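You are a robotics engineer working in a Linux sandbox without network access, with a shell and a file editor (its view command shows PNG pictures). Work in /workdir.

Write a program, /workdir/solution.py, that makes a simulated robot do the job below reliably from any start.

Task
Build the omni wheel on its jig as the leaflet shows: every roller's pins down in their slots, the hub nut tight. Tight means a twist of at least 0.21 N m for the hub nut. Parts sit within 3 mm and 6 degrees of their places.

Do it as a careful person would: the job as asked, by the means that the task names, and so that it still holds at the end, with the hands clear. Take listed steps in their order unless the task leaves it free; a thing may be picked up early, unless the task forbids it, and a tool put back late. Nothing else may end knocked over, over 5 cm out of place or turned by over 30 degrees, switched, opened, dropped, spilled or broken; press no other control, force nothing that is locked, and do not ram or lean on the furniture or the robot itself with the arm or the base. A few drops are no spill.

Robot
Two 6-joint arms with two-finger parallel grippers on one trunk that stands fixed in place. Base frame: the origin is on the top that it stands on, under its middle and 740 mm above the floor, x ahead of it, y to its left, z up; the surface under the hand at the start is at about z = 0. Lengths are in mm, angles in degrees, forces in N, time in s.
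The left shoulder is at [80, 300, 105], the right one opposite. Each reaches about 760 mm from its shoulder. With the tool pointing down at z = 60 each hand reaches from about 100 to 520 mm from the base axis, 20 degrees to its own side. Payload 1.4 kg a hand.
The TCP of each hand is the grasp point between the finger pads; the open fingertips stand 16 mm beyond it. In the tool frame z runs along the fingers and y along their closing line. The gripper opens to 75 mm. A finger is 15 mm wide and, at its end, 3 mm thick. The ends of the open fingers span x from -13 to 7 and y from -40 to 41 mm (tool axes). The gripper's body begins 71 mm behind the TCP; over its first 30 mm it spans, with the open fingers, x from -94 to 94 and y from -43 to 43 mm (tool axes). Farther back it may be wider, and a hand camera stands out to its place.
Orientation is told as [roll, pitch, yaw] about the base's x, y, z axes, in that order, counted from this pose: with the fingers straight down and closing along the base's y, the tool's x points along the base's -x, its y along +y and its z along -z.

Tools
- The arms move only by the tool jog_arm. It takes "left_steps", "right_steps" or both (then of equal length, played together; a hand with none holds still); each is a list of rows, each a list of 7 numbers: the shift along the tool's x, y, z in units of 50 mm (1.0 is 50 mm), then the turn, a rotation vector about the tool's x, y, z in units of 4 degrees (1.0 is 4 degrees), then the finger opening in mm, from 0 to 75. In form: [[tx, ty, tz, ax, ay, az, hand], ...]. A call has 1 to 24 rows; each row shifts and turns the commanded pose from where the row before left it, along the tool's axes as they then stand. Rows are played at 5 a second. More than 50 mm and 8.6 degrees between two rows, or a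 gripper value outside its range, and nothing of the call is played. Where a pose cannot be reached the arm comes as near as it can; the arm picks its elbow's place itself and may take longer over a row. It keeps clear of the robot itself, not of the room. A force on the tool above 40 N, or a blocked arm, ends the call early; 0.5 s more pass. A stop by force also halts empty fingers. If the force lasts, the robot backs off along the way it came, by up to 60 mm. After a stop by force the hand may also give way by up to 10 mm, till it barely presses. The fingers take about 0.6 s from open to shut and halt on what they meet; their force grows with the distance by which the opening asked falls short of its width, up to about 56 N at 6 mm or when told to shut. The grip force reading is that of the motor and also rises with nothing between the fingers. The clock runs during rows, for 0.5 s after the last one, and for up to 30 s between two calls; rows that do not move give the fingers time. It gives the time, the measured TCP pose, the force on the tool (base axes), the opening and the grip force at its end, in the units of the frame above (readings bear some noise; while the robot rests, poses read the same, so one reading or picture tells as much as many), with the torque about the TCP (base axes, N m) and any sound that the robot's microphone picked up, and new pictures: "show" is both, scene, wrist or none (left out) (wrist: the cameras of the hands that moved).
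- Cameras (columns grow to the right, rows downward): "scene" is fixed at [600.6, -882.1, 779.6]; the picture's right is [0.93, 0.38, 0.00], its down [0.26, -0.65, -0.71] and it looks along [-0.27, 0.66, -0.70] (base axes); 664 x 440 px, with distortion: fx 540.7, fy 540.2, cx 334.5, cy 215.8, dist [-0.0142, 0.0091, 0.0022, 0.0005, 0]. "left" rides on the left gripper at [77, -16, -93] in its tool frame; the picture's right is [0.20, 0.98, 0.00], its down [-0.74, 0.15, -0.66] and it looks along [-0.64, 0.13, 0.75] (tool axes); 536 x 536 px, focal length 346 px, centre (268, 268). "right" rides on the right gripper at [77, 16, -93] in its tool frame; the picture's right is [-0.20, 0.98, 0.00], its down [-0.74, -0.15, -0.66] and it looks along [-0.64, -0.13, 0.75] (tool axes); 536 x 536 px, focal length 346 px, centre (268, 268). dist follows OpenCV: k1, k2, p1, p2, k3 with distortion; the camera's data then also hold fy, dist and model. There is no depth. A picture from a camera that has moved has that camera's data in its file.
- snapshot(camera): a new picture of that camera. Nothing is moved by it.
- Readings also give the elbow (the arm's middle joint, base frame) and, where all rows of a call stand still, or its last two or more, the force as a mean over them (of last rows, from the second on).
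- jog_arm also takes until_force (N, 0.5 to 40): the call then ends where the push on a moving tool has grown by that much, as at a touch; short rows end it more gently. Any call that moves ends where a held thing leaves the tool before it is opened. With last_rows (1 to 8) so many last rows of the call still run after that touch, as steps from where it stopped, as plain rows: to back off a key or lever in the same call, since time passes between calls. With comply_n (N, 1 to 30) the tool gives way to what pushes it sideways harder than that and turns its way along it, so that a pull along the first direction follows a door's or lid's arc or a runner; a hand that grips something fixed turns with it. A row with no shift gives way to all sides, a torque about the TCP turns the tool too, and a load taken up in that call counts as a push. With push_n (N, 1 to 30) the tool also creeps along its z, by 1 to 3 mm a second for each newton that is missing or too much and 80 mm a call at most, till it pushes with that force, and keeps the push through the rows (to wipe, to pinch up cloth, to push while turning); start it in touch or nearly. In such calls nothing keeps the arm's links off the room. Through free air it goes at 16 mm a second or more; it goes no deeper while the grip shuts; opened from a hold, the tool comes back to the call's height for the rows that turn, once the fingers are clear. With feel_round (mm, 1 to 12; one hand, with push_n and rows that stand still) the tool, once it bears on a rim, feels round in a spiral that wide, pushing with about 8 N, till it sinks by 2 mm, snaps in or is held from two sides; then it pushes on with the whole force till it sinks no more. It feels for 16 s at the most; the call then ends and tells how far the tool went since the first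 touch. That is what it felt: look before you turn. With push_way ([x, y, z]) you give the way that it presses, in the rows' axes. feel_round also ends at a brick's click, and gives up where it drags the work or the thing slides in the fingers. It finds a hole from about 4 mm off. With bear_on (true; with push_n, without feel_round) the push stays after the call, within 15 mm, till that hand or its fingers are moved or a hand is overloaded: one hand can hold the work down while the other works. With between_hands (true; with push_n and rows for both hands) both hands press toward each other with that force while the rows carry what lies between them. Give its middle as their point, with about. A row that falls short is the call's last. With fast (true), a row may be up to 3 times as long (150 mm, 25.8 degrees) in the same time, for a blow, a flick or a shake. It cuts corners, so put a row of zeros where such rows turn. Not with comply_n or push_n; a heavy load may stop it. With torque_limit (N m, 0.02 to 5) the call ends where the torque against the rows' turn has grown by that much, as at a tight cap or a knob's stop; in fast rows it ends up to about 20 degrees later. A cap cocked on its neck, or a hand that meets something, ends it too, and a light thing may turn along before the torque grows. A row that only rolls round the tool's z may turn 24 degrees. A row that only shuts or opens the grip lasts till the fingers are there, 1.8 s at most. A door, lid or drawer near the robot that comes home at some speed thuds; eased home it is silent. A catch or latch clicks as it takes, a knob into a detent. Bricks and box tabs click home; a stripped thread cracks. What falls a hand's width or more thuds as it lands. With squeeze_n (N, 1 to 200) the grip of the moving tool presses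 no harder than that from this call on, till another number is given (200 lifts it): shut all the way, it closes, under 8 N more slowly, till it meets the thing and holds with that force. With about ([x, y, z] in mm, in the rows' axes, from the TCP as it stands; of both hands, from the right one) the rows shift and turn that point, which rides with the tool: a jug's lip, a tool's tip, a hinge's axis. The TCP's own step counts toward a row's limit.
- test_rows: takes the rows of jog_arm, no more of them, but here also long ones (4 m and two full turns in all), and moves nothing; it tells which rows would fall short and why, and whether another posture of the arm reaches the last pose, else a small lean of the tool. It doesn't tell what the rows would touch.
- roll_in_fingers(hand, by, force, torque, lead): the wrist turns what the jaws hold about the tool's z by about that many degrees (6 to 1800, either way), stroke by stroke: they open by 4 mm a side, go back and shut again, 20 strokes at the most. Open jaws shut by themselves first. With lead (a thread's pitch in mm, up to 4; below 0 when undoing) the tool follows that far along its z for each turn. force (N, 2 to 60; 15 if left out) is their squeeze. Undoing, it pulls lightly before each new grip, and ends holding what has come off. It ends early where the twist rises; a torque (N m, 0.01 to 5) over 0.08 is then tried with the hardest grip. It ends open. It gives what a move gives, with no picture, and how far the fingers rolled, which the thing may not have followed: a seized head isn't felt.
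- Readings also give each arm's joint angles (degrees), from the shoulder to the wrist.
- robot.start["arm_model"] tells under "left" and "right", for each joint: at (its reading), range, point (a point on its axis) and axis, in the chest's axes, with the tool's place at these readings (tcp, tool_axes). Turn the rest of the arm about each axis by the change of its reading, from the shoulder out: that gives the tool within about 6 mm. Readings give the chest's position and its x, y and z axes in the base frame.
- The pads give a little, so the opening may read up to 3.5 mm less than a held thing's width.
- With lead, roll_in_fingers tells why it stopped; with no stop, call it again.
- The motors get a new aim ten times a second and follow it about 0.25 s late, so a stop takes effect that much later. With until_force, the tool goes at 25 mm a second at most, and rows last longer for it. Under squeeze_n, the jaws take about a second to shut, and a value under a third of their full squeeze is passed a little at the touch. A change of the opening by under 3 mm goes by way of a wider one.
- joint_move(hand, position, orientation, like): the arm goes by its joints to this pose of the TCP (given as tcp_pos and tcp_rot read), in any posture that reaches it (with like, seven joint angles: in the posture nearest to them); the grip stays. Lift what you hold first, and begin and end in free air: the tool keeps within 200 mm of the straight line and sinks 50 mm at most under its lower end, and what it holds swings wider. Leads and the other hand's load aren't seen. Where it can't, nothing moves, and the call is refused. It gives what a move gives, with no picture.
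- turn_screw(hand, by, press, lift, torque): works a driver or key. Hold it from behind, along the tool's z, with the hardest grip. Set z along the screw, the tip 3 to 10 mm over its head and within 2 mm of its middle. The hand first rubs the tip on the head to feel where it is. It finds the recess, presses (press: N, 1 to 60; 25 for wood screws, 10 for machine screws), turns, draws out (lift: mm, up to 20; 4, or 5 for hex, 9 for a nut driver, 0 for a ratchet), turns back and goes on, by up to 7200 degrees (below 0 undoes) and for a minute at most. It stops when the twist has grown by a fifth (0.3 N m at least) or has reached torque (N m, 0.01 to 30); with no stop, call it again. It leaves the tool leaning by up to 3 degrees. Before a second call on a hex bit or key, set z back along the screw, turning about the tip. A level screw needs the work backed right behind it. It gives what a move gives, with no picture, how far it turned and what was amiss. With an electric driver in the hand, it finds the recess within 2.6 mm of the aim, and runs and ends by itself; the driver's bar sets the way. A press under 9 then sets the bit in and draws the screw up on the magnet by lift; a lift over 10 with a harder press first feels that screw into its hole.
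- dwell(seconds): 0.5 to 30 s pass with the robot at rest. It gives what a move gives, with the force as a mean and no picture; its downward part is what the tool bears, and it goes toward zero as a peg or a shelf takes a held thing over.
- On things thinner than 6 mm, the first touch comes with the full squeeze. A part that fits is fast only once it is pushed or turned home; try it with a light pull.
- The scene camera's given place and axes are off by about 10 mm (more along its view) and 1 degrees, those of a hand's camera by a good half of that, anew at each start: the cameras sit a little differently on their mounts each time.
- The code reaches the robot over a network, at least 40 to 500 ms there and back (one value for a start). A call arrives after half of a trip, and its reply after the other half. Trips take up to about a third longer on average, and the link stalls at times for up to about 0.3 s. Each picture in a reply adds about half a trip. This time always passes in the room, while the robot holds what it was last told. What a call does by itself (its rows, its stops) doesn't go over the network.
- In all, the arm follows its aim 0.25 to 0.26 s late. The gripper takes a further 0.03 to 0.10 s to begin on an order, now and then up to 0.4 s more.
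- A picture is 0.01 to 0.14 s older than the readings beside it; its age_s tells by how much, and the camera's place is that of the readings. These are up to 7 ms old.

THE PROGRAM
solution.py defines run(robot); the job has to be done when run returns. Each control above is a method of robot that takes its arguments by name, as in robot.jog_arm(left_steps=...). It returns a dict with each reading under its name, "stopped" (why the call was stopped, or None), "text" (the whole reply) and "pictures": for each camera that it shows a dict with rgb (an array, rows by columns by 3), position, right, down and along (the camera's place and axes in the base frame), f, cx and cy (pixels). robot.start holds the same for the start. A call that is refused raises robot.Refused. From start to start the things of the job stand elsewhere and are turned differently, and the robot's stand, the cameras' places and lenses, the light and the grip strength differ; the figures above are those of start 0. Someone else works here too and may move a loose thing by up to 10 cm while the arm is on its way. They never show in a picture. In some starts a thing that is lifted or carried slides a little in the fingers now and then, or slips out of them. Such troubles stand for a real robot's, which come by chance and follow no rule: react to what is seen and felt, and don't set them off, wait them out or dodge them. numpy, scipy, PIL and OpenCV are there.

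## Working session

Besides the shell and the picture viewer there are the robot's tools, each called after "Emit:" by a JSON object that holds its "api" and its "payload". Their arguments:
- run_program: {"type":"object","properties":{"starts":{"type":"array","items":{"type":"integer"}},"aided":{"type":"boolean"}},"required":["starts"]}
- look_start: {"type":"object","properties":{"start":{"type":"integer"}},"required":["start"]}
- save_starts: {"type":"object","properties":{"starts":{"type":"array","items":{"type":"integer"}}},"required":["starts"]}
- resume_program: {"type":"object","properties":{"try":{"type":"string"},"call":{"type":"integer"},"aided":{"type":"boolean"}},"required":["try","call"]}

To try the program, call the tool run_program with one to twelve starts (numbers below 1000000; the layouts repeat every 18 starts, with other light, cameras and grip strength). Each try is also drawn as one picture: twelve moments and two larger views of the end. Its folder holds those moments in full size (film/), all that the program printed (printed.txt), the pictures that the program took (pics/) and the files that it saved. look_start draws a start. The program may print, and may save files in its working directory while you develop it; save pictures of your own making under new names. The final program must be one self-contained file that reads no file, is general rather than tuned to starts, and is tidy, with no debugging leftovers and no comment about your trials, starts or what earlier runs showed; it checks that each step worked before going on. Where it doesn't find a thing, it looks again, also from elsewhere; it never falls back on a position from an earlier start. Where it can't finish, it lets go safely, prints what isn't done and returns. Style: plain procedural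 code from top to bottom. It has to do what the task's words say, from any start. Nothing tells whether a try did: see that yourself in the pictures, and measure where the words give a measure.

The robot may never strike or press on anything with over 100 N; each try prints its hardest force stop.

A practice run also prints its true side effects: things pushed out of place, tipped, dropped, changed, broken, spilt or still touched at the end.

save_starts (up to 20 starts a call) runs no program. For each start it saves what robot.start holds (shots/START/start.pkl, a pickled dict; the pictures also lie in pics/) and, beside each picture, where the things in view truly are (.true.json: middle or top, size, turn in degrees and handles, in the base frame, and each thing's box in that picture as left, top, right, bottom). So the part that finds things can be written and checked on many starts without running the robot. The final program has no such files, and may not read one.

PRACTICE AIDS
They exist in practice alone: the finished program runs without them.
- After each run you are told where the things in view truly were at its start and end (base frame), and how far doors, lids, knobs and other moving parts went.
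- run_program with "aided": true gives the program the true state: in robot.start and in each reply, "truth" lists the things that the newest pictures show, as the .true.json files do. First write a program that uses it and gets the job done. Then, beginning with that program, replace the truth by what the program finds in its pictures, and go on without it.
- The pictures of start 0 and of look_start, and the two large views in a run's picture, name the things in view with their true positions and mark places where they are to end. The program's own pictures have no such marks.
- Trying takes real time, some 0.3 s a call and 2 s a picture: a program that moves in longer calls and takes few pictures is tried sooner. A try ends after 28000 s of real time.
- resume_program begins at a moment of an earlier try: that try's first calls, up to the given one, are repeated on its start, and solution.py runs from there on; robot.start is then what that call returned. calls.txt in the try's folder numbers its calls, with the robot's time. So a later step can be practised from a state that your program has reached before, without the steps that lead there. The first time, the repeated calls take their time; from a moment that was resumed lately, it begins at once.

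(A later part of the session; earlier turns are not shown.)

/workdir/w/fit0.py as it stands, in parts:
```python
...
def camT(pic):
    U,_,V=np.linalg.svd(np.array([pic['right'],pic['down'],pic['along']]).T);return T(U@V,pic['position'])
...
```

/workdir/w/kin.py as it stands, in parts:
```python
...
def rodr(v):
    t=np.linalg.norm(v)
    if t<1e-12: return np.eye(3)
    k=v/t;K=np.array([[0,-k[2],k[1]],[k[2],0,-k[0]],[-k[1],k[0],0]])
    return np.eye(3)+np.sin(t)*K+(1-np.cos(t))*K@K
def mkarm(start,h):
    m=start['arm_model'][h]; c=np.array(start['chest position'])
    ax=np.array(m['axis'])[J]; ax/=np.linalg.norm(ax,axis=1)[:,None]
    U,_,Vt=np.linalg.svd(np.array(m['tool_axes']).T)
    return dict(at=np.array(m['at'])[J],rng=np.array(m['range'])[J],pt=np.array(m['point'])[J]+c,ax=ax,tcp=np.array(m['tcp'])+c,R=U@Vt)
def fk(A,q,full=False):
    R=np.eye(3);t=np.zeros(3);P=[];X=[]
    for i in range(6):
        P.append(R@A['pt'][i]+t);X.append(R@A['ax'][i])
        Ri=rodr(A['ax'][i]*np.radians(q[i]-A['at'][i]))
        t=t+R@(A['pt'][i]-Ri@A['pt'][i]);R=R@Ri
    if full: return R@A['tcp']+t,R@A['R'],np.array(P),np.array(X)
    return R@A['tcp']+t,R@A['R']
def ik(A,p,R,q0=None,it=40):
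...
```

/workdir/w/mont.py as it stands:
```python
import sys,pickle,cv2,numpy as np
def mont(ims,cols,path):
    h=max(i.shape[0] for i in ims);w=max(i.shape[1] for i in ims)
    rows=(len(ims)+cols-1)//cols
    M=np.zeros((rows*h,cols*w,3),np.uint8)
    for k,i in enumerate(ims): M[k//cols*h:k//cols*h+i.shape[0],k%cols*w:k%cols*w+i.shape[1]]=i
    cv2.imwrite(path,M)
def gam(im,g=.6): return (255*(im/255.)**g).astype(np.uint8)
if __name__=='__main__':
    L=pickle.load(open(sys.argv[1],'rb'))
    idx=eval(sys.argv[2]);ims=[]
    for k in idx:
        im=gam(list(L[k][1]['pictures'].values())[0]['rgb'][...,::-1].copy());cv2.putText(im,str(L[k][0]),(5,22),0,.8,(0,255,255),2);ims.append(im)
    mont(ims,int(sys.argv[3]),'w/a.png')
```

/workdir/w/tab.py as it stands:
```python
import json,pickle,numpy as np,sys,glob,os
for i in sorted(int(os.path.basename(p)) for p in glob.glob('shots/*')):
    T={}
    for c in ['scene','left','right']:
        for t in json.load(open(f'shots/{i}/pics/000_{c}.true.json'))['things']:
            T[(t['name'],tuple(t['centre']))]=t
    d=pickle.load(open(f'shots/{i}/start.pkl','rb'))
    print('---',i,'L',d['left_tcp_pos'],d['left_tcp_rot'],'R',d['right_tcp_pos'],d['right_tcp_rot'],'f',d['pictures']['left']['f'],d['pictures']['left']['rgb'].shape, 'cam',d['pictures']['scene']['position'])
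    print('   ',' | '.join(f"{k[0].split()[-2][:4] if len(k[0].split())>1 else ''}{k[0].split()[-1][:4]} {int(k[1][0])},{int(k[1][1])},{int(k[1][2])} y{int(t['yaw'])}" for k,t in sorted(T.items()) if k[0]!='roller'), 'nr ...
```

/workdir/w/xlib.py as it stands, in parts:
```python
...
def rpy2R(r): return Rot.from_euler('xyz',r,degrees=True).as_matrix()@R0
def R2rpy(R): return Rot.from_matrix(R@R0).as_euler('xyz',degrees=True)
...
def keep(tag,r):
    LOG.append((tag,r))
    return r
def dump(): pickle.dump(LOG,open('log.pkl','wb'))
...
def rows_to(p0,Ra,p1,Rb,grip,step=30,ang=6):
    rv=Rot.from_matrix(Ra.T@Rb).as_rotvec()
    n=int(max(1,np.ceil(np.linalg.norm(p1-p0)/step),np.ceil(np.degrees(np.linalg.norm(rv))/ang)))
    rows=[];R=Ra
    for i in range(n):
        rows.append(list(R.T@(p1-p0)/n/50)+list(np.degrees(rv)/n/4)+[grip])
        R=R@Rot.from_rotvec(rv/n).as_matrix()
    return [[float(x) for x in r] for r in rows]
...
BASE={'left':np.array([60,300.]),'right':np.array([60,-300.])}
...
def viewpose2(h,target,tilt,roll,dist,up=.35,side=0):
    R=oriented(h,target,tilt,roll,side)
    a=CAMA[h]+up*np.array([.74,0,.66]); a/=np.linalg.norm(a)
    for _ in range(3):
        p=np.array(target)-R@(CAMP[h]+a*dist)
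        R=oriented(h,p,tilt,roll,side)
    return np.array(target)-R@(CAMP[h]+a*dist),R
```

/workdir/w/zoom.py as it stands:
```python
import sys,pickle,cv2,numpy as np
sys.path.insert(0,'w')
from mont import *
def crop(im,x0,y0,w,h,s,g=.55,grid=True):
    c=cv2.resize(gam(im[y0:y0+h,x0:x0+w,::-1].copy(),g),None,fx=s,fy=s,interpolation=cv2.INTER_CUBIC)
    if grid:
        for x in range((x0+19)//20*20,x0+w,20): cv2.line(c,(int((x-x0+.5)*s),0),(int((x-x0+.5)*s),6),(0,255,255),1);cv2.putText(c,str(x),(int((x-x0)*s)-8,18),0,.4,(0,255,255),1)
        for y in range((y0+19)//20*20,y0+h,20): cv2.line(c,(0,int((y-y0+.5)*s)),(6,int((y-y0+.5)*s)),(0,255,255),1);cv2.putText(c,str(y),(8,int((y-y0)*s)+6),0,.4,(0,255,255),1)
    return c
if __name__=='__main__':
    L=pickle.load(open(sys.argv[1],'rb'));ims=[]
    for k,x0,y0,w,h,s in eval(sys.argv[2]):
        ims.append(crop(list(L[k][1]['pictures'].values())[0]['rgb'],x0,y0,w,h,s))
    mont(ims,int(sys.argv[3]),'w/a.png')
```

View /workdir/w/a.png

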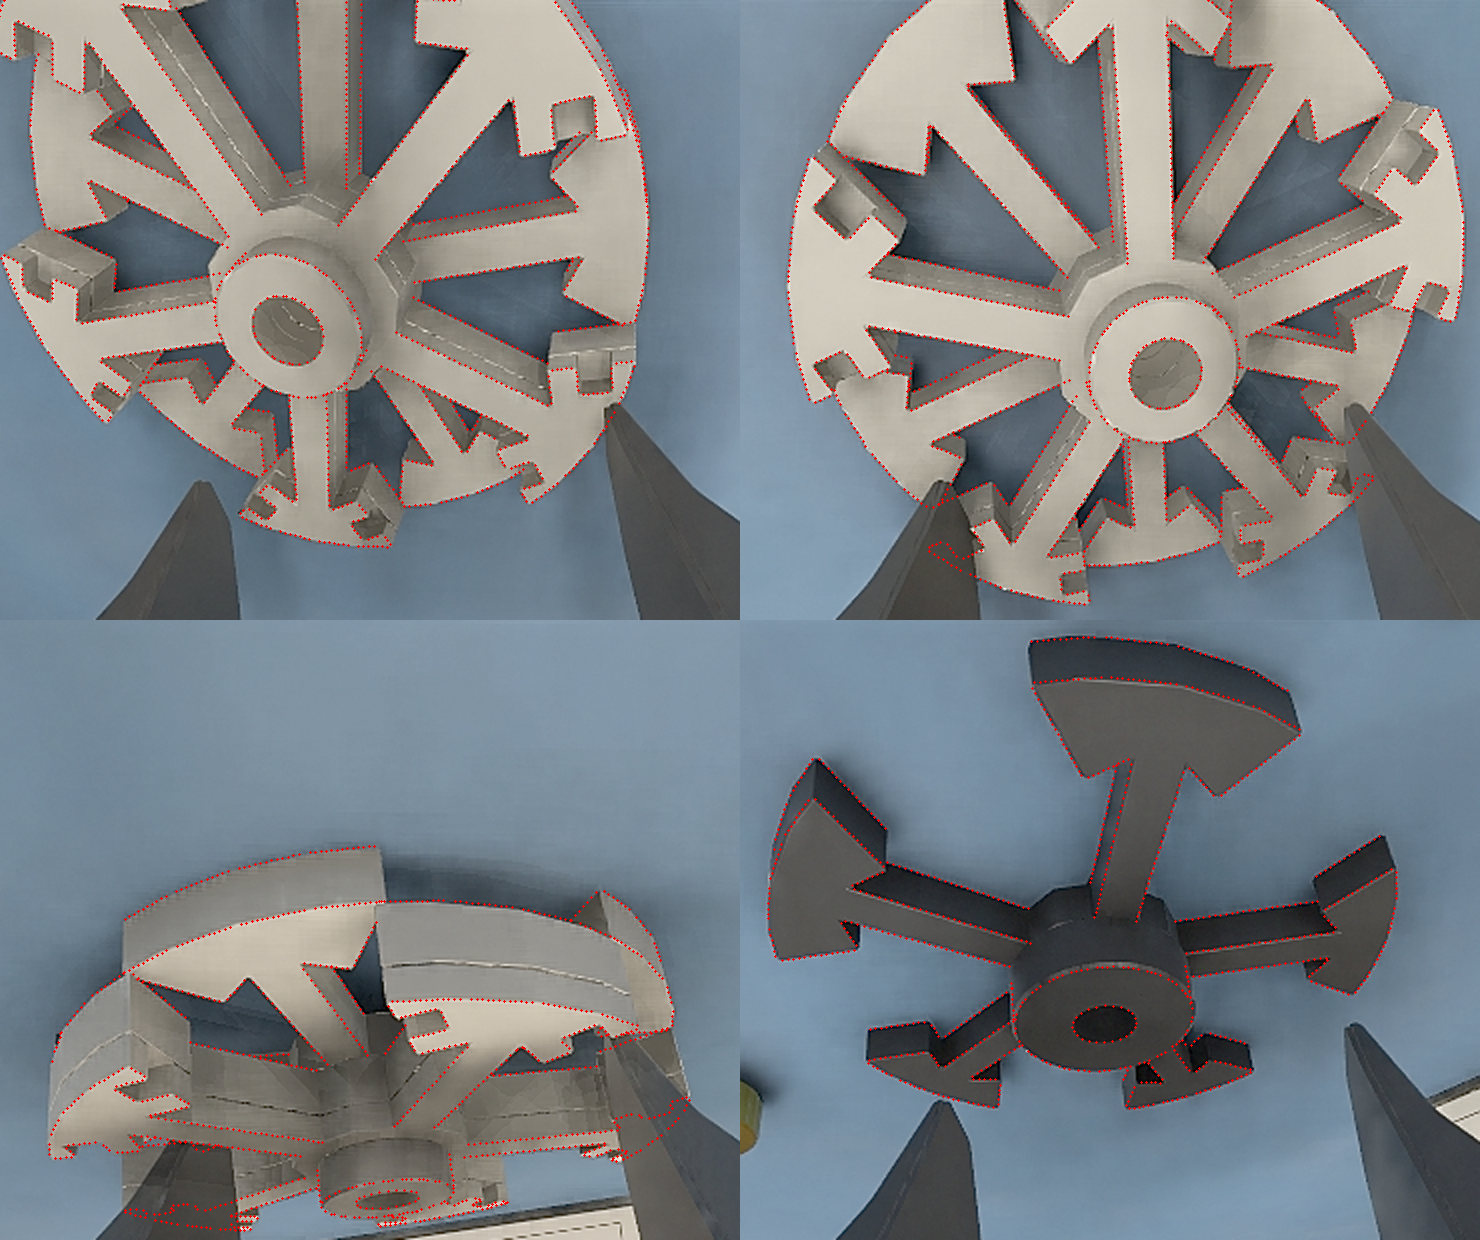

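```bash
cd /workdir; cat > w/xlib2.py <<'E'
ARM={}
def T(R,p):
    M=np.eye(4);M[:3,:3]=R;M[:3,3]=p;return M
def note(r):
    for h in ARM:
        a=ARM[h];a['read']=T(rpy2R(r[h+'_tcp_rot']),r[h+'_tcp_pos']);a['q']=np.array(r[h+'_joint angles'])[J];a['open']=r[h+'_opening'];a['F']=np.array(r[h+'_wrist_force'])
def init(robot):
    for h in ('left','right'): ARM[h]=mkarm(robot.start,h)
    note(robot.start)
    for a in ARM.values(): a['cmd']=a['read'].copy();a['grip']=75
def play(robot,h,poses,grip=None,step=40,ang=8,**kw):
    a=ARM[h];rows=[];c=a['cmd']
    if grip is not None: a['grip']=grip
    for P in poses:
        rows+=rows_to(c[:3,3],c[:3,:3],P[:3,3],P[:3,:3],a['grip'],step,ang);c=P
    a['cmd']=c.copy()
    for i in range(0,len(rows),24):
        r=robot.jog_arm(**{h+'_steps':rows[i:i+24]},**kw);note(r)
        odd=[k+': '+str(r[k]) for k in r if 'reach' in k]
        if r['stopped'] or odd:
            print('  !!',r['stopped'],odd);a['cmd']=a['read'].copy();break
    return r
def jpath(h,qs):
    a=ARM[h];q=ik(a,a['cmd'][:3,3],a['cmd'][:3,:3],a['q'])[0];out=[]
    for q1 in qs:
        p0,Ra=fk(a,q);p1,Rb=fk(a,q1)
        n=int(np.ceil(max(np.linalg.norm(p1-p0)/35,np.abs(q1-q).max()/6,np.degrees(Rot.from_matrix(Ra.T@Rb).magnitude())/7,1)))
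        for k in range(1,n+1):
            p,R=fk(a,q+(q1-q)*k/n);out.append(T(R,p))
        q=q1
    return out
def solve(h,P):
    q,e,m=ik(ARM[h],P[:3,3],P[:3,:3],[ARM[h]['q'][0],25,75,60,90,0])
    assert e<.5 and m.min()>0,(q,e,m)
    return q
def lifted(h,q,z=175):
    a=ARM[h];q=q.copy()
    while fk(a,q)[0][2]<z:
        p,R=fk(a,q);d=p[:2]-BASE[h];d/=np.linalg.norm(d)
        for t in range(0,60,2):
            q2,e,m=ik(a,p+[0,0,20],rodr(np.radians(t)*np.array([d[1],-d[0],0]))@R,q)
            if e<.5 and m.min()>1 and q2[2]>15: break
        q=q2
    return q
def travel(robot,h,P,grip=None,z=175):
    a=ARM[h];q1=solve(h,P);q0=solve(h,a['cmd'])
    return play(robot,h,jpath(h,[lifted(h,q0,z),lifted(h,q1,z),q1]),grip)
def snap(robot,h,tag):
    r=robot.snapshot(camera=h);r['arms']={k:{n:np.copy(ARM[k][n]) for n in ('read','cmd','q','open','F')} for k in ARM};return keep(tag,r)
def VP(*a):
    p,R=viewpose2(*a);return T(R,p)
E
cat > w/x2.py <<'E'
hub=[416,-147,60];mid=[311,-1,16];cov=[575,-194,10];nut=[614,-293,8];rol=[463,-328,16];rol2=[308,-262,16]
def run(robot):
    init(robot);h='right';t0=time.time()
    travel(robot,h,T(rpy2R([0,-5,0]),[380,-480,100]))
    for g in (75,55,35,15,0):
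        r=play(robot,h,[ARM[h]['cmd']]*4,g);snap(robot,h,f'g{g}');print(g,ARM[h]['open'],r['right_finger_force'])
    snap(robot,'scene','sc')
    print('rt',time.time()-t0)
    c=ARM[h]['cmd'].copy()
    for ax in range(3):
        out=[]
        for s in [1,2,3,4,5,6,5,4,3,2,1,0,-1,-2,-3,0]:
            P=c.copy();P[ax,3]+=s*1.0;play(robot,h,[P]);out.append(round(ARM[h]['read'][ax,3]-c[ax,3],1))
        print(ax,[float(x) for x in out],np.round(ARM[h]['read'][:3,3]-c[:3,3],1))
    print('rt',time.time()-t0)
    for k,v in enumerate([(nut,32,0,135,.2),(nut,35,100,150,.2),(rol,0,-32,135,.2),(rol,0,58,145,.2),(rol2,-20,0,160,.3)]):
        travel(robot,h,VP(h,*v),75);snap(robot,h,f'v{k}')
    travel(robot,h,T(rpy2R([0,-30,55]),[250,-30,190]))
    for k,(p,rpy) in enumerate([([190,170,200],[0,-35,-60]),([300,170,200],[0,-35,-100]),([420,110,200],[0,-25,-130])]):
        try:
            travel(robot,'left',T(rpy2R(rpy),p),0);snap(robot,'left',f'o{k}')
        except AssertionError as e: print(e)
    play(robot,h,[ARM[h]['cmd']]*4,25);snap(robot,'left','o25');snap(robot,'scene','sc2')
    print('rt',time.time()-t0)
    dump()
E
cat w/kin.py w/xlib.py w/xlib2.py w/x2.py > solution.py; cat > w/fake.py <<'E'
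import sys,pickle,numpy as np
sys.path.insert(0,'.')
import solution as S
class Fake:
    def __init__(s,n):
        s.start=pickle.load(open(f'shots/{n}/start.pkl','rb'));s.r=dict(s.start);s.n=0
        s.A={h:S.mkarm(s.start,h) for h in('left','right')}
    def jog_arm(s,**kw):
        for h in s.A:
            if h+'_steps' in kw:
                p=np.array(s.r[h+'_tcp_pos']);R=S.rpy2R(s.r[h+'_tcp_rot']);q=np.array(s.r[h+'_joint angles'])[S.J]
                for r in kw[h+'_steps']:
                    p=p+R@np.array(r[:3])*50;R=R@S.rodr(np.radians(r[3:6])*4);q,e,m=S.ik(s.A[h],p,R,q)
                    if e>.5 or m.min()<0: print('UNREACH',h,p,q)
                s.r[h+'_tcp_pos']=p;s.r[h+'_tcp_rot']=S.R2rpy(R);s.r[h+'_joint angles']=np.insert(q,2,0)
        return dict(s.r)
    def snapshot(s,camera): return {}
S.dump=lambda:0
S.run(Fake(int(sys.argv[1])))
E
python3 w/fake.py 0
```

```text
75 74.8 0.0
55 74.8 0.0
35 74.8 0.0
15 74.8 0.0
0 74.8 0.0
rt 0.027433395385742188
0 [1.0, 2.0, 3.0, 4.0, 5.0, 6.0, 5.0, 4.0, 3.0, 2.0, 1.0, 0.0, -1.0, -2.0, -3.0, 0.0] [ 0.  0. -0.]
1 [1.0, 2.0, 3.0, 4.0, 5.0, 6.0, 5.0, 4.0, 3.0, 2.0, 1.0, 0.0, -1.0, -2.0, -3.0, 0.0] [ 0.  0. -0.]
2 [1.0, 2.0, 3.0, 4.0, 5.0, 6.0, 5.0, 4.0, 3.0, 2.0, 1.0, -0.0, -1.0, -2.0, -3.0, -0.0] [ 0.  0. -0.]
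rt 0.0553438663482666
(array([  23.70102929,   44.75241179,   24.67337778,  117.90783328,
         66.06275786, -107.85357393]), np.float64(14.597788856743028), array([149.29897071,  73.24758821,  22.67337778, -29.90783328,
        64.06275786,  10.14642607]))
rt 0.36481332778930664
```

Emit:
{"api": "save_starts", "payload": {"starts": [18,19,20,21,22,23,24,25,26,27,28,29,30,31,32,33,34,35]}}

```text
shots/18: start.pkl, pics/000_scene.true.json, pics/000_right.true.json, pics/000_left.true.json
shots/19: start.pkl, pics/000_scene.true.json, pics/000_right.true.json, pics/000_left.true.json
shots/20: start.pkl, pics/000_scene.true.json, pics/000_right.true.json, pics/000_left.true.json
shots/21: start.pkl, pics/000_scene.true.json, pics/000_right.true.json, pics/000_left.true.json
shots/22: start.pkl, pics/000_scene.true.json, pics/000_right.true.json, pics/000_left.true.json
shots/23: start.pkl, pics/000_scene.true.json, pics/000_right.true.json, pics/000_left.true.json
shots/24: start.pkl, pics/000_scene.true.json, pics/000_right.true.json, pics/000_left.true.json
shots/25: start.pkl, pics/000_scene.true.json, pics/000_right.true.json, pics/000_left.true.json
shots/26: start.pkl, pics/000_scene.true.json, pics/000_right.true.json, pics/000_left.true.json
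shots/27: start.pkl, pics/000_scene.true.json, pics/000_right.true.json, pics/000_left.true.json
shots/28: start.pkl, pics/000_scene.true.json, pics/000_right.true.json, pics/000_left.true.json
shots/29: start.pkl, pics/000_scene.true.json, pics/000_right.true.json, pics/000_left.true.json
shots/30: start.pkl, pics/000_scene.true.json, pics/000_right.true.json, pics/000_left.true.json
shots/31: start.pkl, pics/000_scene.true.json, pics/000_right.true.json, pics/000_left.true.json
shots/32: start.pkl, pics/000_scene.true.json, pics/000_right.true.json, pics/000_left.true.json
shots/33: start.pkl, pics/000_scene.true.json, pics/000_right.true.json, pics/000_left.true.json
shots/34: start.pkl, pics/000_scene.true.json, pics/000_right.true.json, pics/000_left.true.json
shots/35: start.pkl, pics/000_scene.true.json, pics/000_right.true.json, pics/000_left.true.json
```

```bash
cd /workdir; sed -i 's/,(\[420,110,200\],\[0,-25,-130\])//; s/\[300,170,200\],\[0,-35,-100\]/[260,170,190],[0,-35,-85]/' w/x2.py; cat w/kin.py w/xlib.py w/xlib2.py w/x2.py > solution.py; python3 w/fake.py 0 | tail -3; python3 w/tab.py | tail -36 | grep -v '^---' | cut -c1-210
```

```text
2 [1.0, 2.0, 3.0, 4.0, 5.0, 6.0, 5.0, 4.0, 3.0, 2.0, 1.0, -0.0, -1.0, -2.0, -3.0, -0.0] [ 0.  0. -0.]
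rt 0.06014394760131836
rt 0.3888669013977051
    coveplat 575,-194,10 y-48 | hubnut 614,-293,8 y165 | spokplat 311,-1,16 y127 | rollhold 246,-195,9 y-47 | rollhold 541,-376,9 y-32 | wheehub 416,-147,72 y-45 nroll 10 
    coveplat 449,-333,10 y-2 | hubnut 414,-501,8 y-162 | leaf 621,-227,133 y-90 | spokplat 366,158,16 y132 | rollhold 293,-416,9 y-86 | wheehub 340,-199,72 y-90 nroll 10 
    coveplat 315,1,10 y-1 | hubnut 345,-170,8 y57 | spokplat 606,301,16 y-8 | rollhold 177,121,9 y-165 | rollhold 471,423,9 y-156 | wheehub 383,185,72 y-135 nroll 10 
    coveplat 299,-38,10 y24 | hubnut 77,-89,8 y-26 | leaf 636,-58,133 y-140 | spokplat 674,277,16 y-129 | rollhold 165,96,9 y-133 | rollhold 346,272,9 y-145 | wheehub 383,114,72 y-135 nroll 9 
    coveplat 385,-28,10 y135 | hubnut 162,-191,8 y-25 | leaf 541,-153,133 y-131 | spokplat 533,236,16 y-132 | rollhold 418,330,9 y-121 | wheehub 383,114,72 y-135 nroll 10 
    coveplat 202,-130,10 y166 | hubnut 65,81,8 y48 | leaf 355,-348,133 y-173 | spokplat 729,2,16 y104 | rollhold 514,136,9 y174 | wheehub 401,-40,72 y180 nroll 10 
    coveplat 553,-262,10 y21 | hubnut 458,-501,8 y125 | spokplat 291,9,16 y-48 | rollhold 173,-68,9 y-38 | rollhold 376,-359,9 y-36 | wheehub 381,-183,72 y-45 nroll 10 
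    coveplat 280,-105,10 y-159 | hubnut 6,-103,8 y21 | leaf 526,-152,133 y-134 | spokplat 549,195,16 y-116 | rollhold 353,283,9 y-138 | wheehub 383,114,72 y-135 nroll 10 
    coveplat 527,-196,10 y144 | hubnut 344,-316,8 y124 | spokplat 288,-33,16 y55 | rollhold 141,-140,9 y-75 | rollhold 518,-362,9 y-40 | wheehub 381,-183,72 y-45 nroll 10 
    coveplat 485,-267,10 y-45 | hubnut 568,-393,8 y131 | spokplat 224,-14,16 y70 | rollhold 104,-151,9 y-36 | rollhold 393,-379,9 y-35 | wheehub 345,-147,72 y-45 nroll 10 
    coveplat 312,-81,10 y-72 | hubnut 185,-212,8 y151 | leaf 569,-120,133 y-139 | spokplat 553,268,16 y-124 | rollhold 344,293,9 y-161 | wheehub 383,114,72 y-135 nroll 10 
    coveplat 549,-252,10 y-8 | hubnut 500,-62,8 y-52 | spokplat 317,79,16 y-59 | rollhold 154,-25,9 y-44 | rollhold 430,-338,9 y-44 | wheehub 381,-112,72 y-45 nroll 10 
    coveplat 642,-339,10 y173 | hubnut 519,-172,8 y-35 | spokplat 302,20,16 y-59 | rollhold 183,-170,9 y-82 | rollhold 416,-351,9 y-54 | wheehub 416,-147,72 y-45 nroll 10 
    coveplat 616,-197,10 y-47 | hubnut 461,-373,8 y43 | spokplat 370,41,16 y-19 | rollhold 225,-42,9 y-50 | rollhold 570,-346,9 y-46 | wheehub 416,-147,72 y-45 nroll 10 
    coveplat 566,-294,10 y-54 | hubnut 212,-404,8 y154 | spokplat 257,-5,16 y-32 | rollhold 154,-127,9 y-38 | rollhold 456,-380,9 y-40 | wheehub 345,-218,72 y-45 nroll 10 
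    coveplat 481,142,10 y95 | hubnut 742,240,8 y-52 | leaf 400,355,133 y-3 | spokplat 232,141,16 y35 | rollhold 284,-101,9 y-22 | wheehub 399,40,72 y0 nroll 10 
    coveplat 565,-299,10 y-46 | hubnut 777,-272,8 y-158 | spokplat 341,-1,16 y-60 | rollhold 206,-180,9 y-12 | rollhold 397,-378,9 y-61 | wheehub 416,-147,72 y-45 nroll 10 
    coveplat 259,-18,10 y148 | hubnut 179,-171,8 y-97 | spokplat 528,313,16 y59 | rollhold 148,163,9 y-153 | rollhold 404,433,9 y-165 | wheehub 383,185,72 y-135 nroll 10 
```

Emit:
{"api": "run_program", "payload": {"starts": [0]}}

```text
start 0: the program ran to its end; ended at 98 s after 80 calls; force stops 0; side effects: none; picture: runs/005_start0/film.png
truly, at the start (base frame, mm): middle spoke plate middle [311.0, -1.0, 16.0], turned 127.0 degrees; cover plate middle [575.0, -194.0, 10.0], turned -48.0 degrees; roller middle [183.0, -127.0, 16.0], turned -47.0 degrees; roller middle [215.0, -161.0, 16.0], turned -47.0 degrees; roller middle [246.0, -195.0, 16.0], turned -47.0 degrees; roller middle [277.0, -229.0, 16.0], turned -47.0 degrees; roller middle [308.0, -262.0, 16.0], turned -47.0 degrees; roller middle [463.0, -328.0, 16.0], turned -32.0 degrees; roller middle [502.0, -352.0, 16.0], turned -32.0 degrees; roller middle [541.0, -376.0, 16.0], turned -32.0 degrees; roller middle [580.0, -400.0, 16.0], turned -32.0 degrees; roller middle [619.0, -425.0, 16.0], turned -32.0 degrees; hub nut middle [614.0, -293.0, 8.0], turned 165.0 degrees; wheel hub middle [416.0, -147.0, 72.0], turned -45.0 degrees; roller holder middle [541.0, -376.0, 9.0], turned -32.0 degrees; roller holder middle [246.0, -195.0, 9.0], turned -47.0 degrees
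truly, at the end (base frame, mm): middle spoke plate middle [311.0, -1.0, 16.0], turned 127.0 degrees; cover plate middle [575.0, -194.0, 10.0], turned -48.0 degrees; roller middle [183.0, -127.0, 16.0], turned -47.0 degrees; roller middle [215.0, -161.0, 16.0], turned -47.0 degrees; roller middle [246.0, -195.0, 16.0], turned -47.0 degrees; roller middle [277.0, -229.0, 16.0], turned -47.0 degrees; roller middle [308.0, -262.0, 16.0], turned -47.0 degrees; roller middle [463.0, -328.0, 16.0], turned -32.0 degrees; roller middle [502.0, -352.0, 16.0], turned -32.0 degrees; roller middle [541.0, -376.0, 16.0], turned -32.0 degrees; roller middle [580.0, -400.0, 16.0], turned -32.0 degrees; roller middle [619.0, -425.0, 16.0], turned -32.0 degrees; hub nut middle [614.0, -293.0, 8.0], turned 165.0 degrees; roller holder middle [246.0, -195.0, 9.0], turned -47.0 degrees; wheel hub middle [416.0, -147.0, 72.0], turned -45.0 degrees; leaflet middle [582.0, 113.0, 133.0], turned -42.0 degrees
75 74.8 0.2
55 55.1 0.0
35 34.9 0.0
15 14.9 0.0
0 0.0 43.2
rt 20.30578112602234
0 [-0.1, 0.1, 0.9, 2.3, 3.4, 4.3, 4.2, 4.0, 4.0, 3.9, 1.6, 1.2, -1.2, -1.0, -2.0, -1.7] [-1.7  0.3 -2.3]
1 [0.6, 0.8, 1.3, 1.4, 1.7, 2.5, 2.5, 2.4, 2.0, 1.5, 1.2, 0.8, 0.5, 0.3, -0.7, -0.3] [-0.7 -0.3 -1.5]
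2 [-1.4, -1.4, -0.9, 0.0, 1.2, 1.5, 1.5, 1.5, 1.5, 1.5, 1.5, 1.4, 0.8, -0.2, -0.7, -0.9] [ 0.  -0.2 -0.9]
rt 64.04215812683105
rt 108.45814824104309
```

```bash
cd /workdir; python3 - <<'E'
import pickle
L=pickle.load(open('runs/005_start0/log.pkl','rb'));print([(i,l[0]) for i,l in enumerate(L)])
E
python3 w/mont.py runs/005_start0/log.pkl "[0,2,4,11,12,13,5,14,7]" 3
```

```text
[(0, 'g75'), (1, 'g55'), (2, 'g35'), (3, 'g15'), (4, 'g0'), (5, 'sc'), (6, 'v0'), (7, 'v1'), (8, 'v2'), (9, 'v3'), (10, 'v4'), (11, 'o0'), (12, 'o1'), (13, 'o25'), (14, 'sc2')]
```

View /workdir/w/a.png

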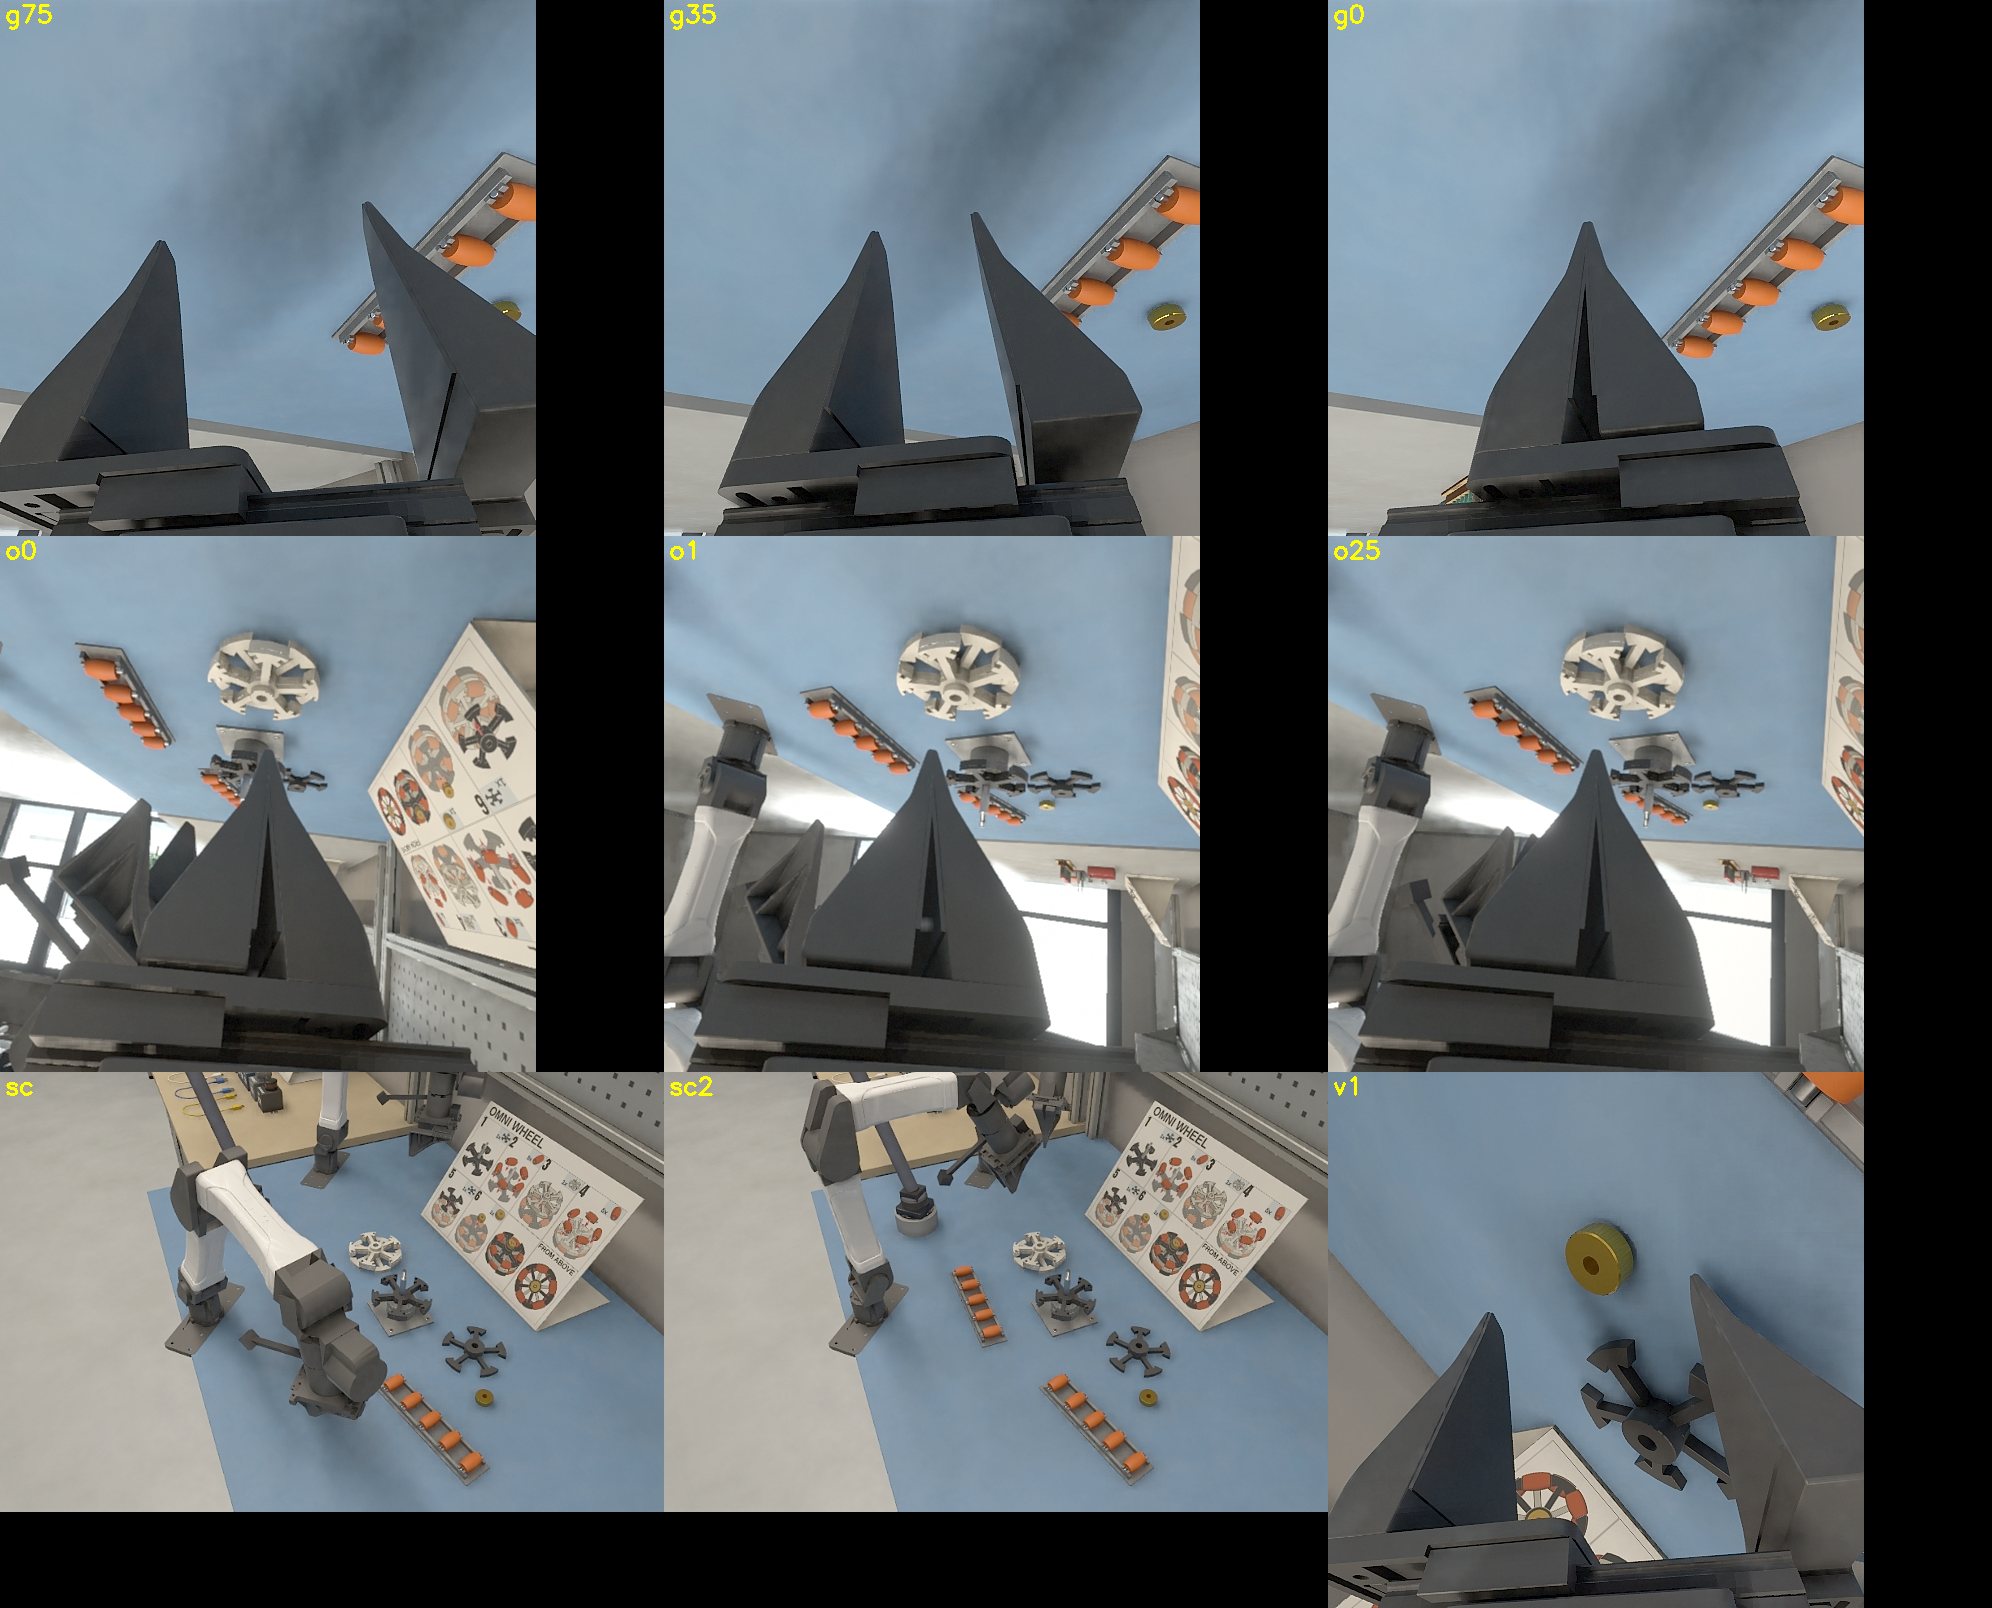

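```bash
cd /workdir; cat > w/t5.py <<'E'
from fit0 import *
from xlib import rpy2R
L=pickle.load(open('runs/005_start0/log.pkl','rb'));st=pickle.load(open('shots/0/start.pkl','rb'))
sc=st['pictures']['scene'];S=np.linalg.inv(camT(sc))
def ps(X): Y=S@np.r_[X,1];return Y[:2]/Y[2]*sc['f']+[sc['cx'],sc['cy']]
obs=[(T(rpy2R(st['right_tcp_rot']),st['right_tcp_pos']),(318,178)),(L[5][1]['arms']['right']['read'],(248,265)),(L[14][1]['arms']['right']['read'],(281,106))]
r=least_squares(lambda X:np.concatenate([ps((M@np.r_[X,1])[:3])-u for M,u in obs]),[0,0,0.]);print('cube',r.x,r.fun)
print([ps((M@[77,16,-93,1])[:3]) for M,u in obs],[ps((M@[0,0,16,1])[:3]) for M,u in obs])
for k in (0,4,11):
    h='right' if k<11 else 'left'
    print((np.linalg.inv(L[k][1]['arms'][h]['read'])@camT(L[k][1]['pictures'][h])).round(4))
E
python3 w/t5.py; python3 w/zoom.py runs/005_start0/log.pkl "[(2,180,200,160,110,5),(4,180,200,160,110,5),(9,200,80,160,150,5),(10,130,60,160,150,5),(6,190,150,110,80,7),(8,190,140,130,80,6)]" 2
```

```text
cube [ 82.97556147  29.69214488 -67.32932038] [-3.6267149   1.47779035  2.45684124  2.27159204 -3.38113991 -3.55096118]
[array([314.19041836, 173.67588814]), array([246.14070525, 262.90387645]), array([276.61644448,  95.44945852])] [array([352.94908157, 240.01726245]), array([299.48201101, 331.55807772]), array([335.62416846, 105.82716263])]
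[[-2.02700e-01 -7.40000e-01 -6.41300e-01  7.83567e+01]
 [ 9.79200e-01 -1.53100e-01 -1.32900e-01  1.67153e+01]
 [ 2.00000e-04 -6.54900e-01  7.55700e-01 -9.41229e+01]
 [ 0.00000e+00  0.00000e+00  0.00000e+00  1.00000e+00]]
[[-2.01900e-01 -7.39600e-01 -6.42100e-01  7.87057e+01]
 [ 9.79400e-01 -1.52600e-01 -1.32200e-01  1.68292e+01]
 [-2.00000e-04 -6.55500e-01  7.55200e-01 -9.39214e+01]
 [ 0.00000e+00  0.00000e+00  0.00000e+00  1.00000e+00]]
[[ 2.03500e-01 -7.38600e-01 -6.42700e-01  7.81624e+01]
 [ 9.79100e-01  1.53800e-01  1.33300e-01 -1.59853e+01]
 [ 4.00000e-04 -6.56400e-01  7.54400e-01 -9.36317e+01]
 [ 0.00000e+00  0.00000e+00  0.00000e+00  1.00000e+00]]
```

View /workdir/w/a.png

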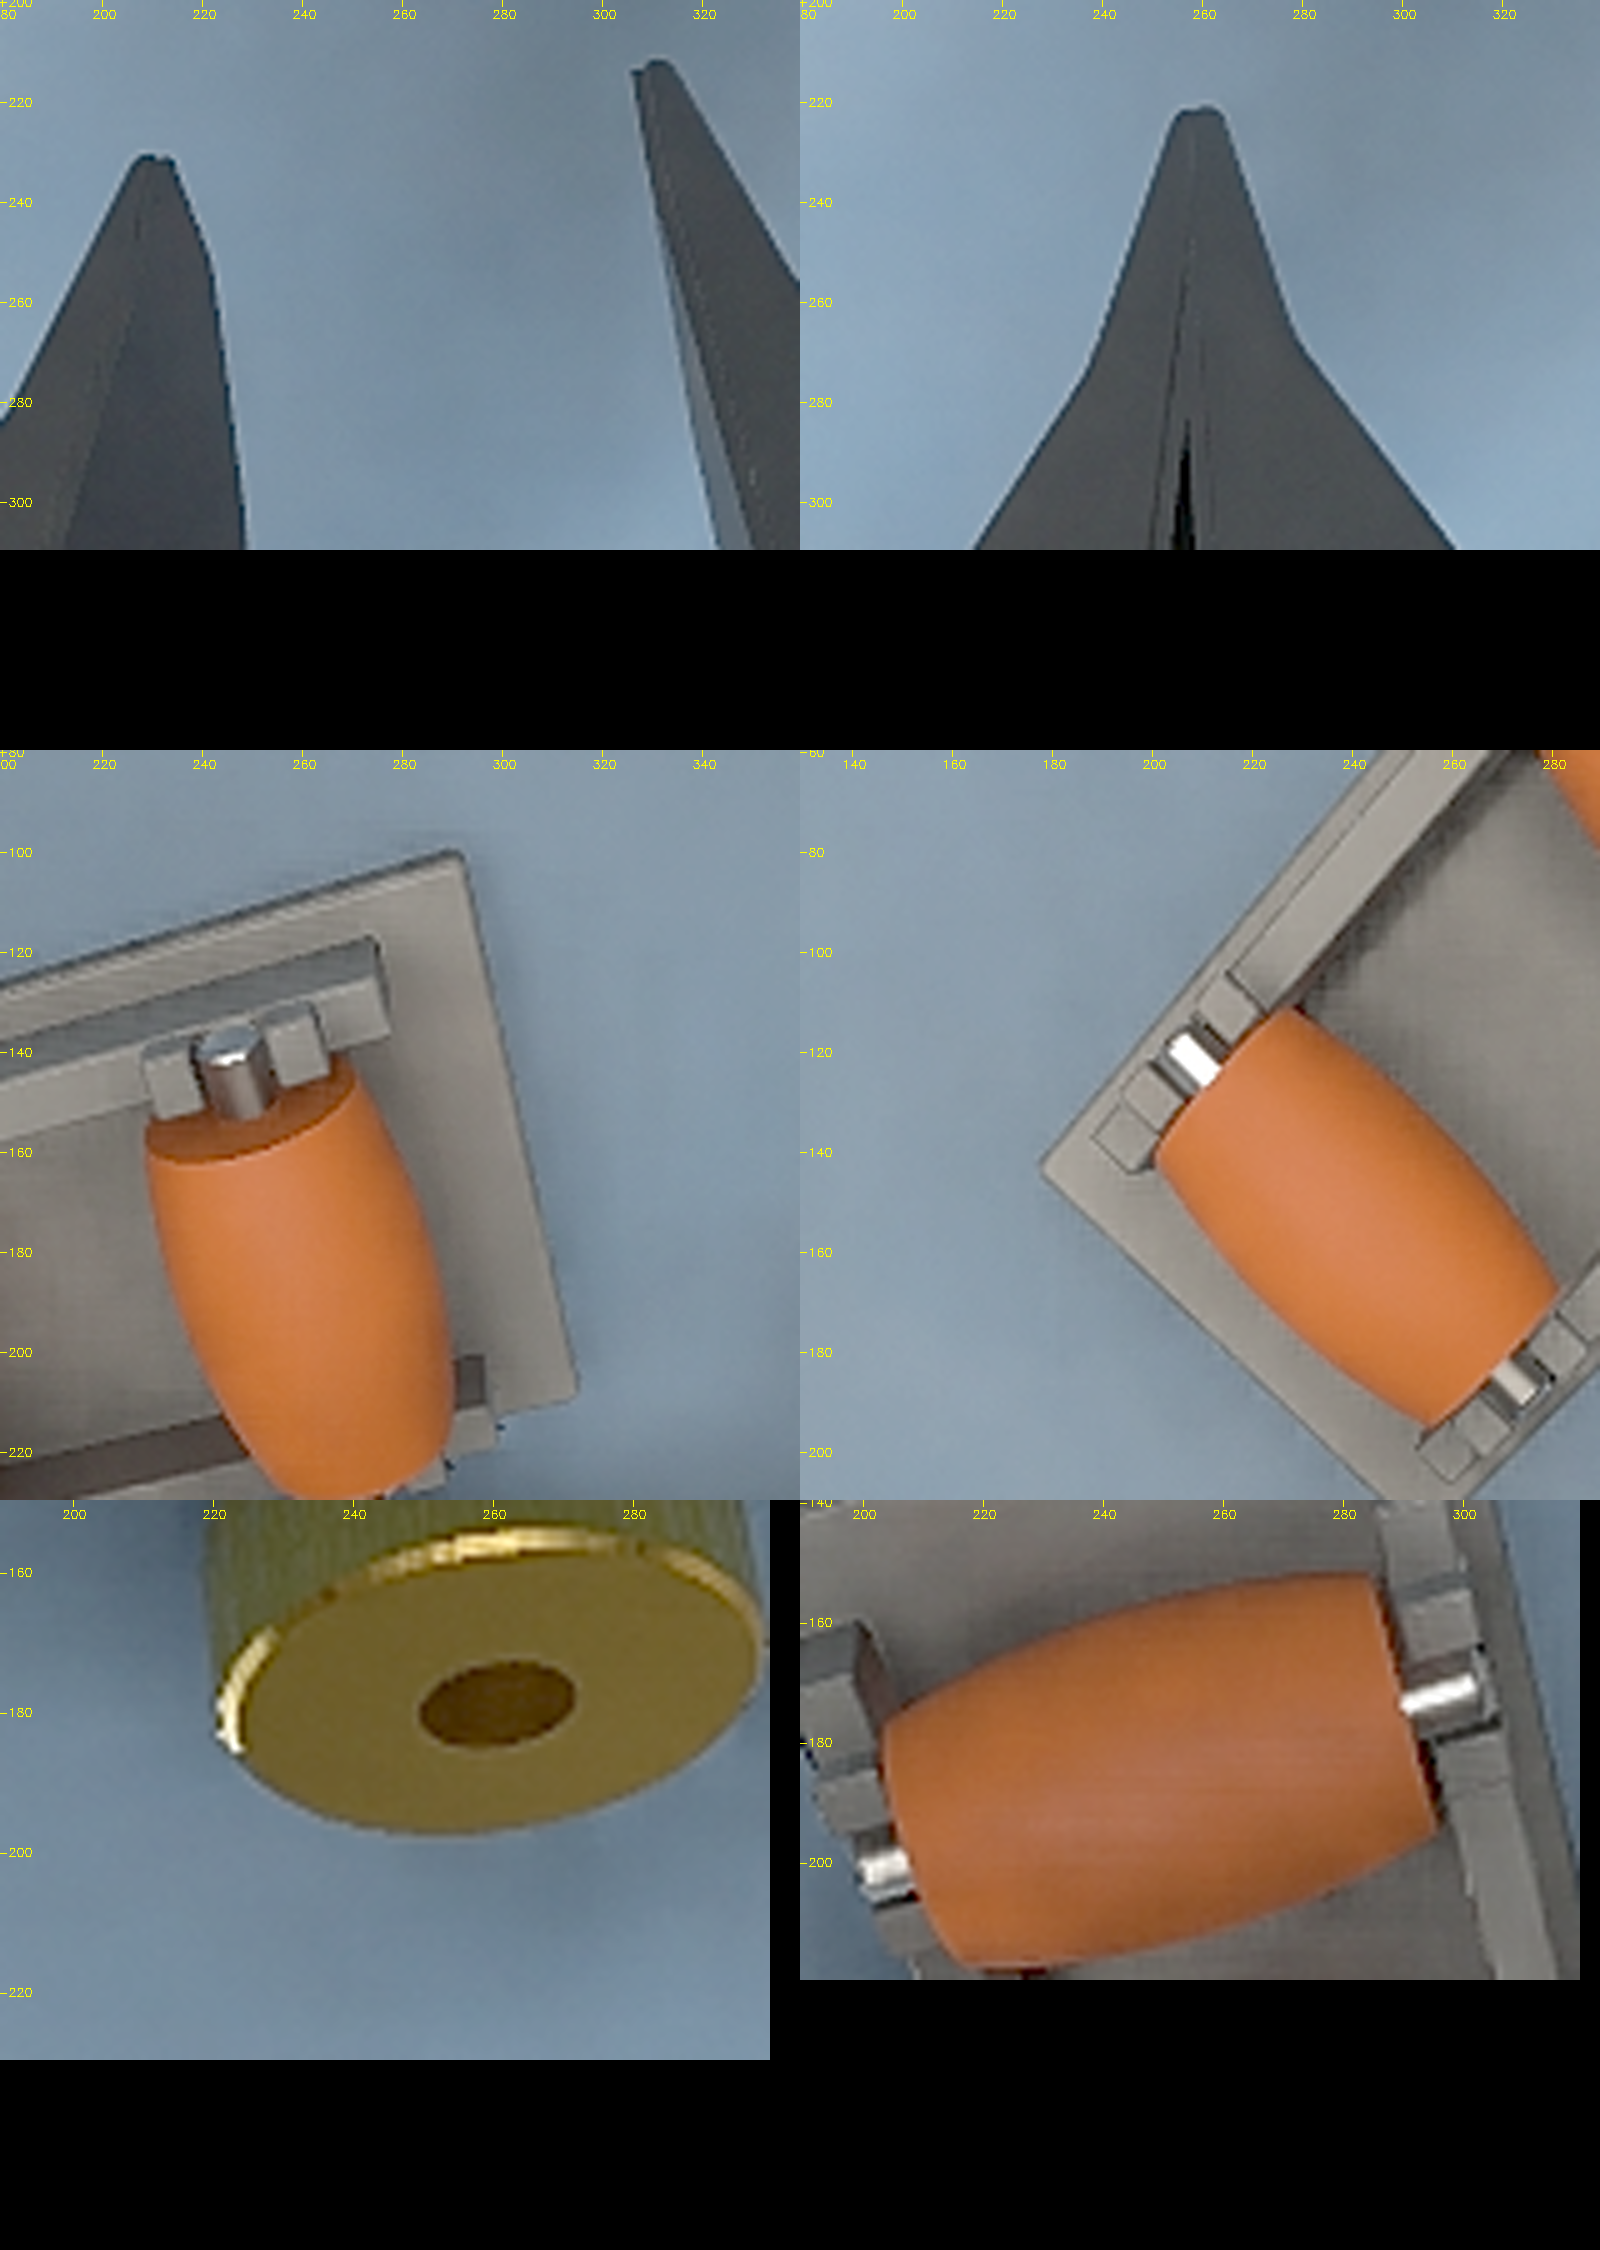

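```bash
cd /workdir; cat > w/t6.py <<'E'
from fit0 import *
from xlib import rpy2R
for h in ('right','left'):
  ims=[];X=[]
  for s in range(36):
    st=pickle.load(open(f'shots/{s}/start.pkl','rb'));p=st['pictures'][h]
    M=np.linalg.inv(T(rpy2R(st[h+'_tcp_rot']),st[h+'_tcp_pos']))@camT(p);X.append(np.r_[M[:3,3],M[:3,2],M[:3,0],p['f'],p['cx'],len(p)])
    ims.append(p['rgb'].astype(float))
  print(np.mean(X,0).round(4),np.std(X,0).round(4))
  if h=='right': o=[gam(np.mean(ims,0)[...,::-1].astype(np.uint8))]+[gam(ims[k][...,::-1].astype(np.uint8)) for k in (1,3)]
  else: o+=[gam(np.mean(ims,0)[...,::-1].astype(np.uint8))]+[gam(ims[k][...,::-1].astype(np.uint8)) for k in (1,3)]
mont(o,3,'w/a.png')
E
python3 w/t6.py
```

```text
[ 7.75027e+01  1.61328e+01 -9.38459e+01 -6.43000e-01 -1.33100e-01
  7.54200e-01 -2.02800e-01  9.79200e-01 -1.00000e-04  3.45600e+02
  2.68000e+02  9.00000e+00] [9.070e-01 9.052e-01 2.186e-01 8.000e-04 8.000e-04 7.000e-04 8.000e-04
 2.000e-04 9.000e-04 0.000e+00 0.000e+00 0.000e+00]
[ 7.74961e+01 -1.60104e+01 -9.32579e+01 -6.43100e-01  1.33200e-01
  7.54100e-01  2.02900e-01  9.79200e-01  0.00000e+00  3.45600e+02
  2.68000e+02  9.00000e+00] [8.198e-01 3.656e-01 6.352e-01 9.000e-04 1.000e-03 8.000e-04 9.000e-04
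 2.000e-04 1.000e-03 0.000e+00 0.000e+00 0.000e+00]
```

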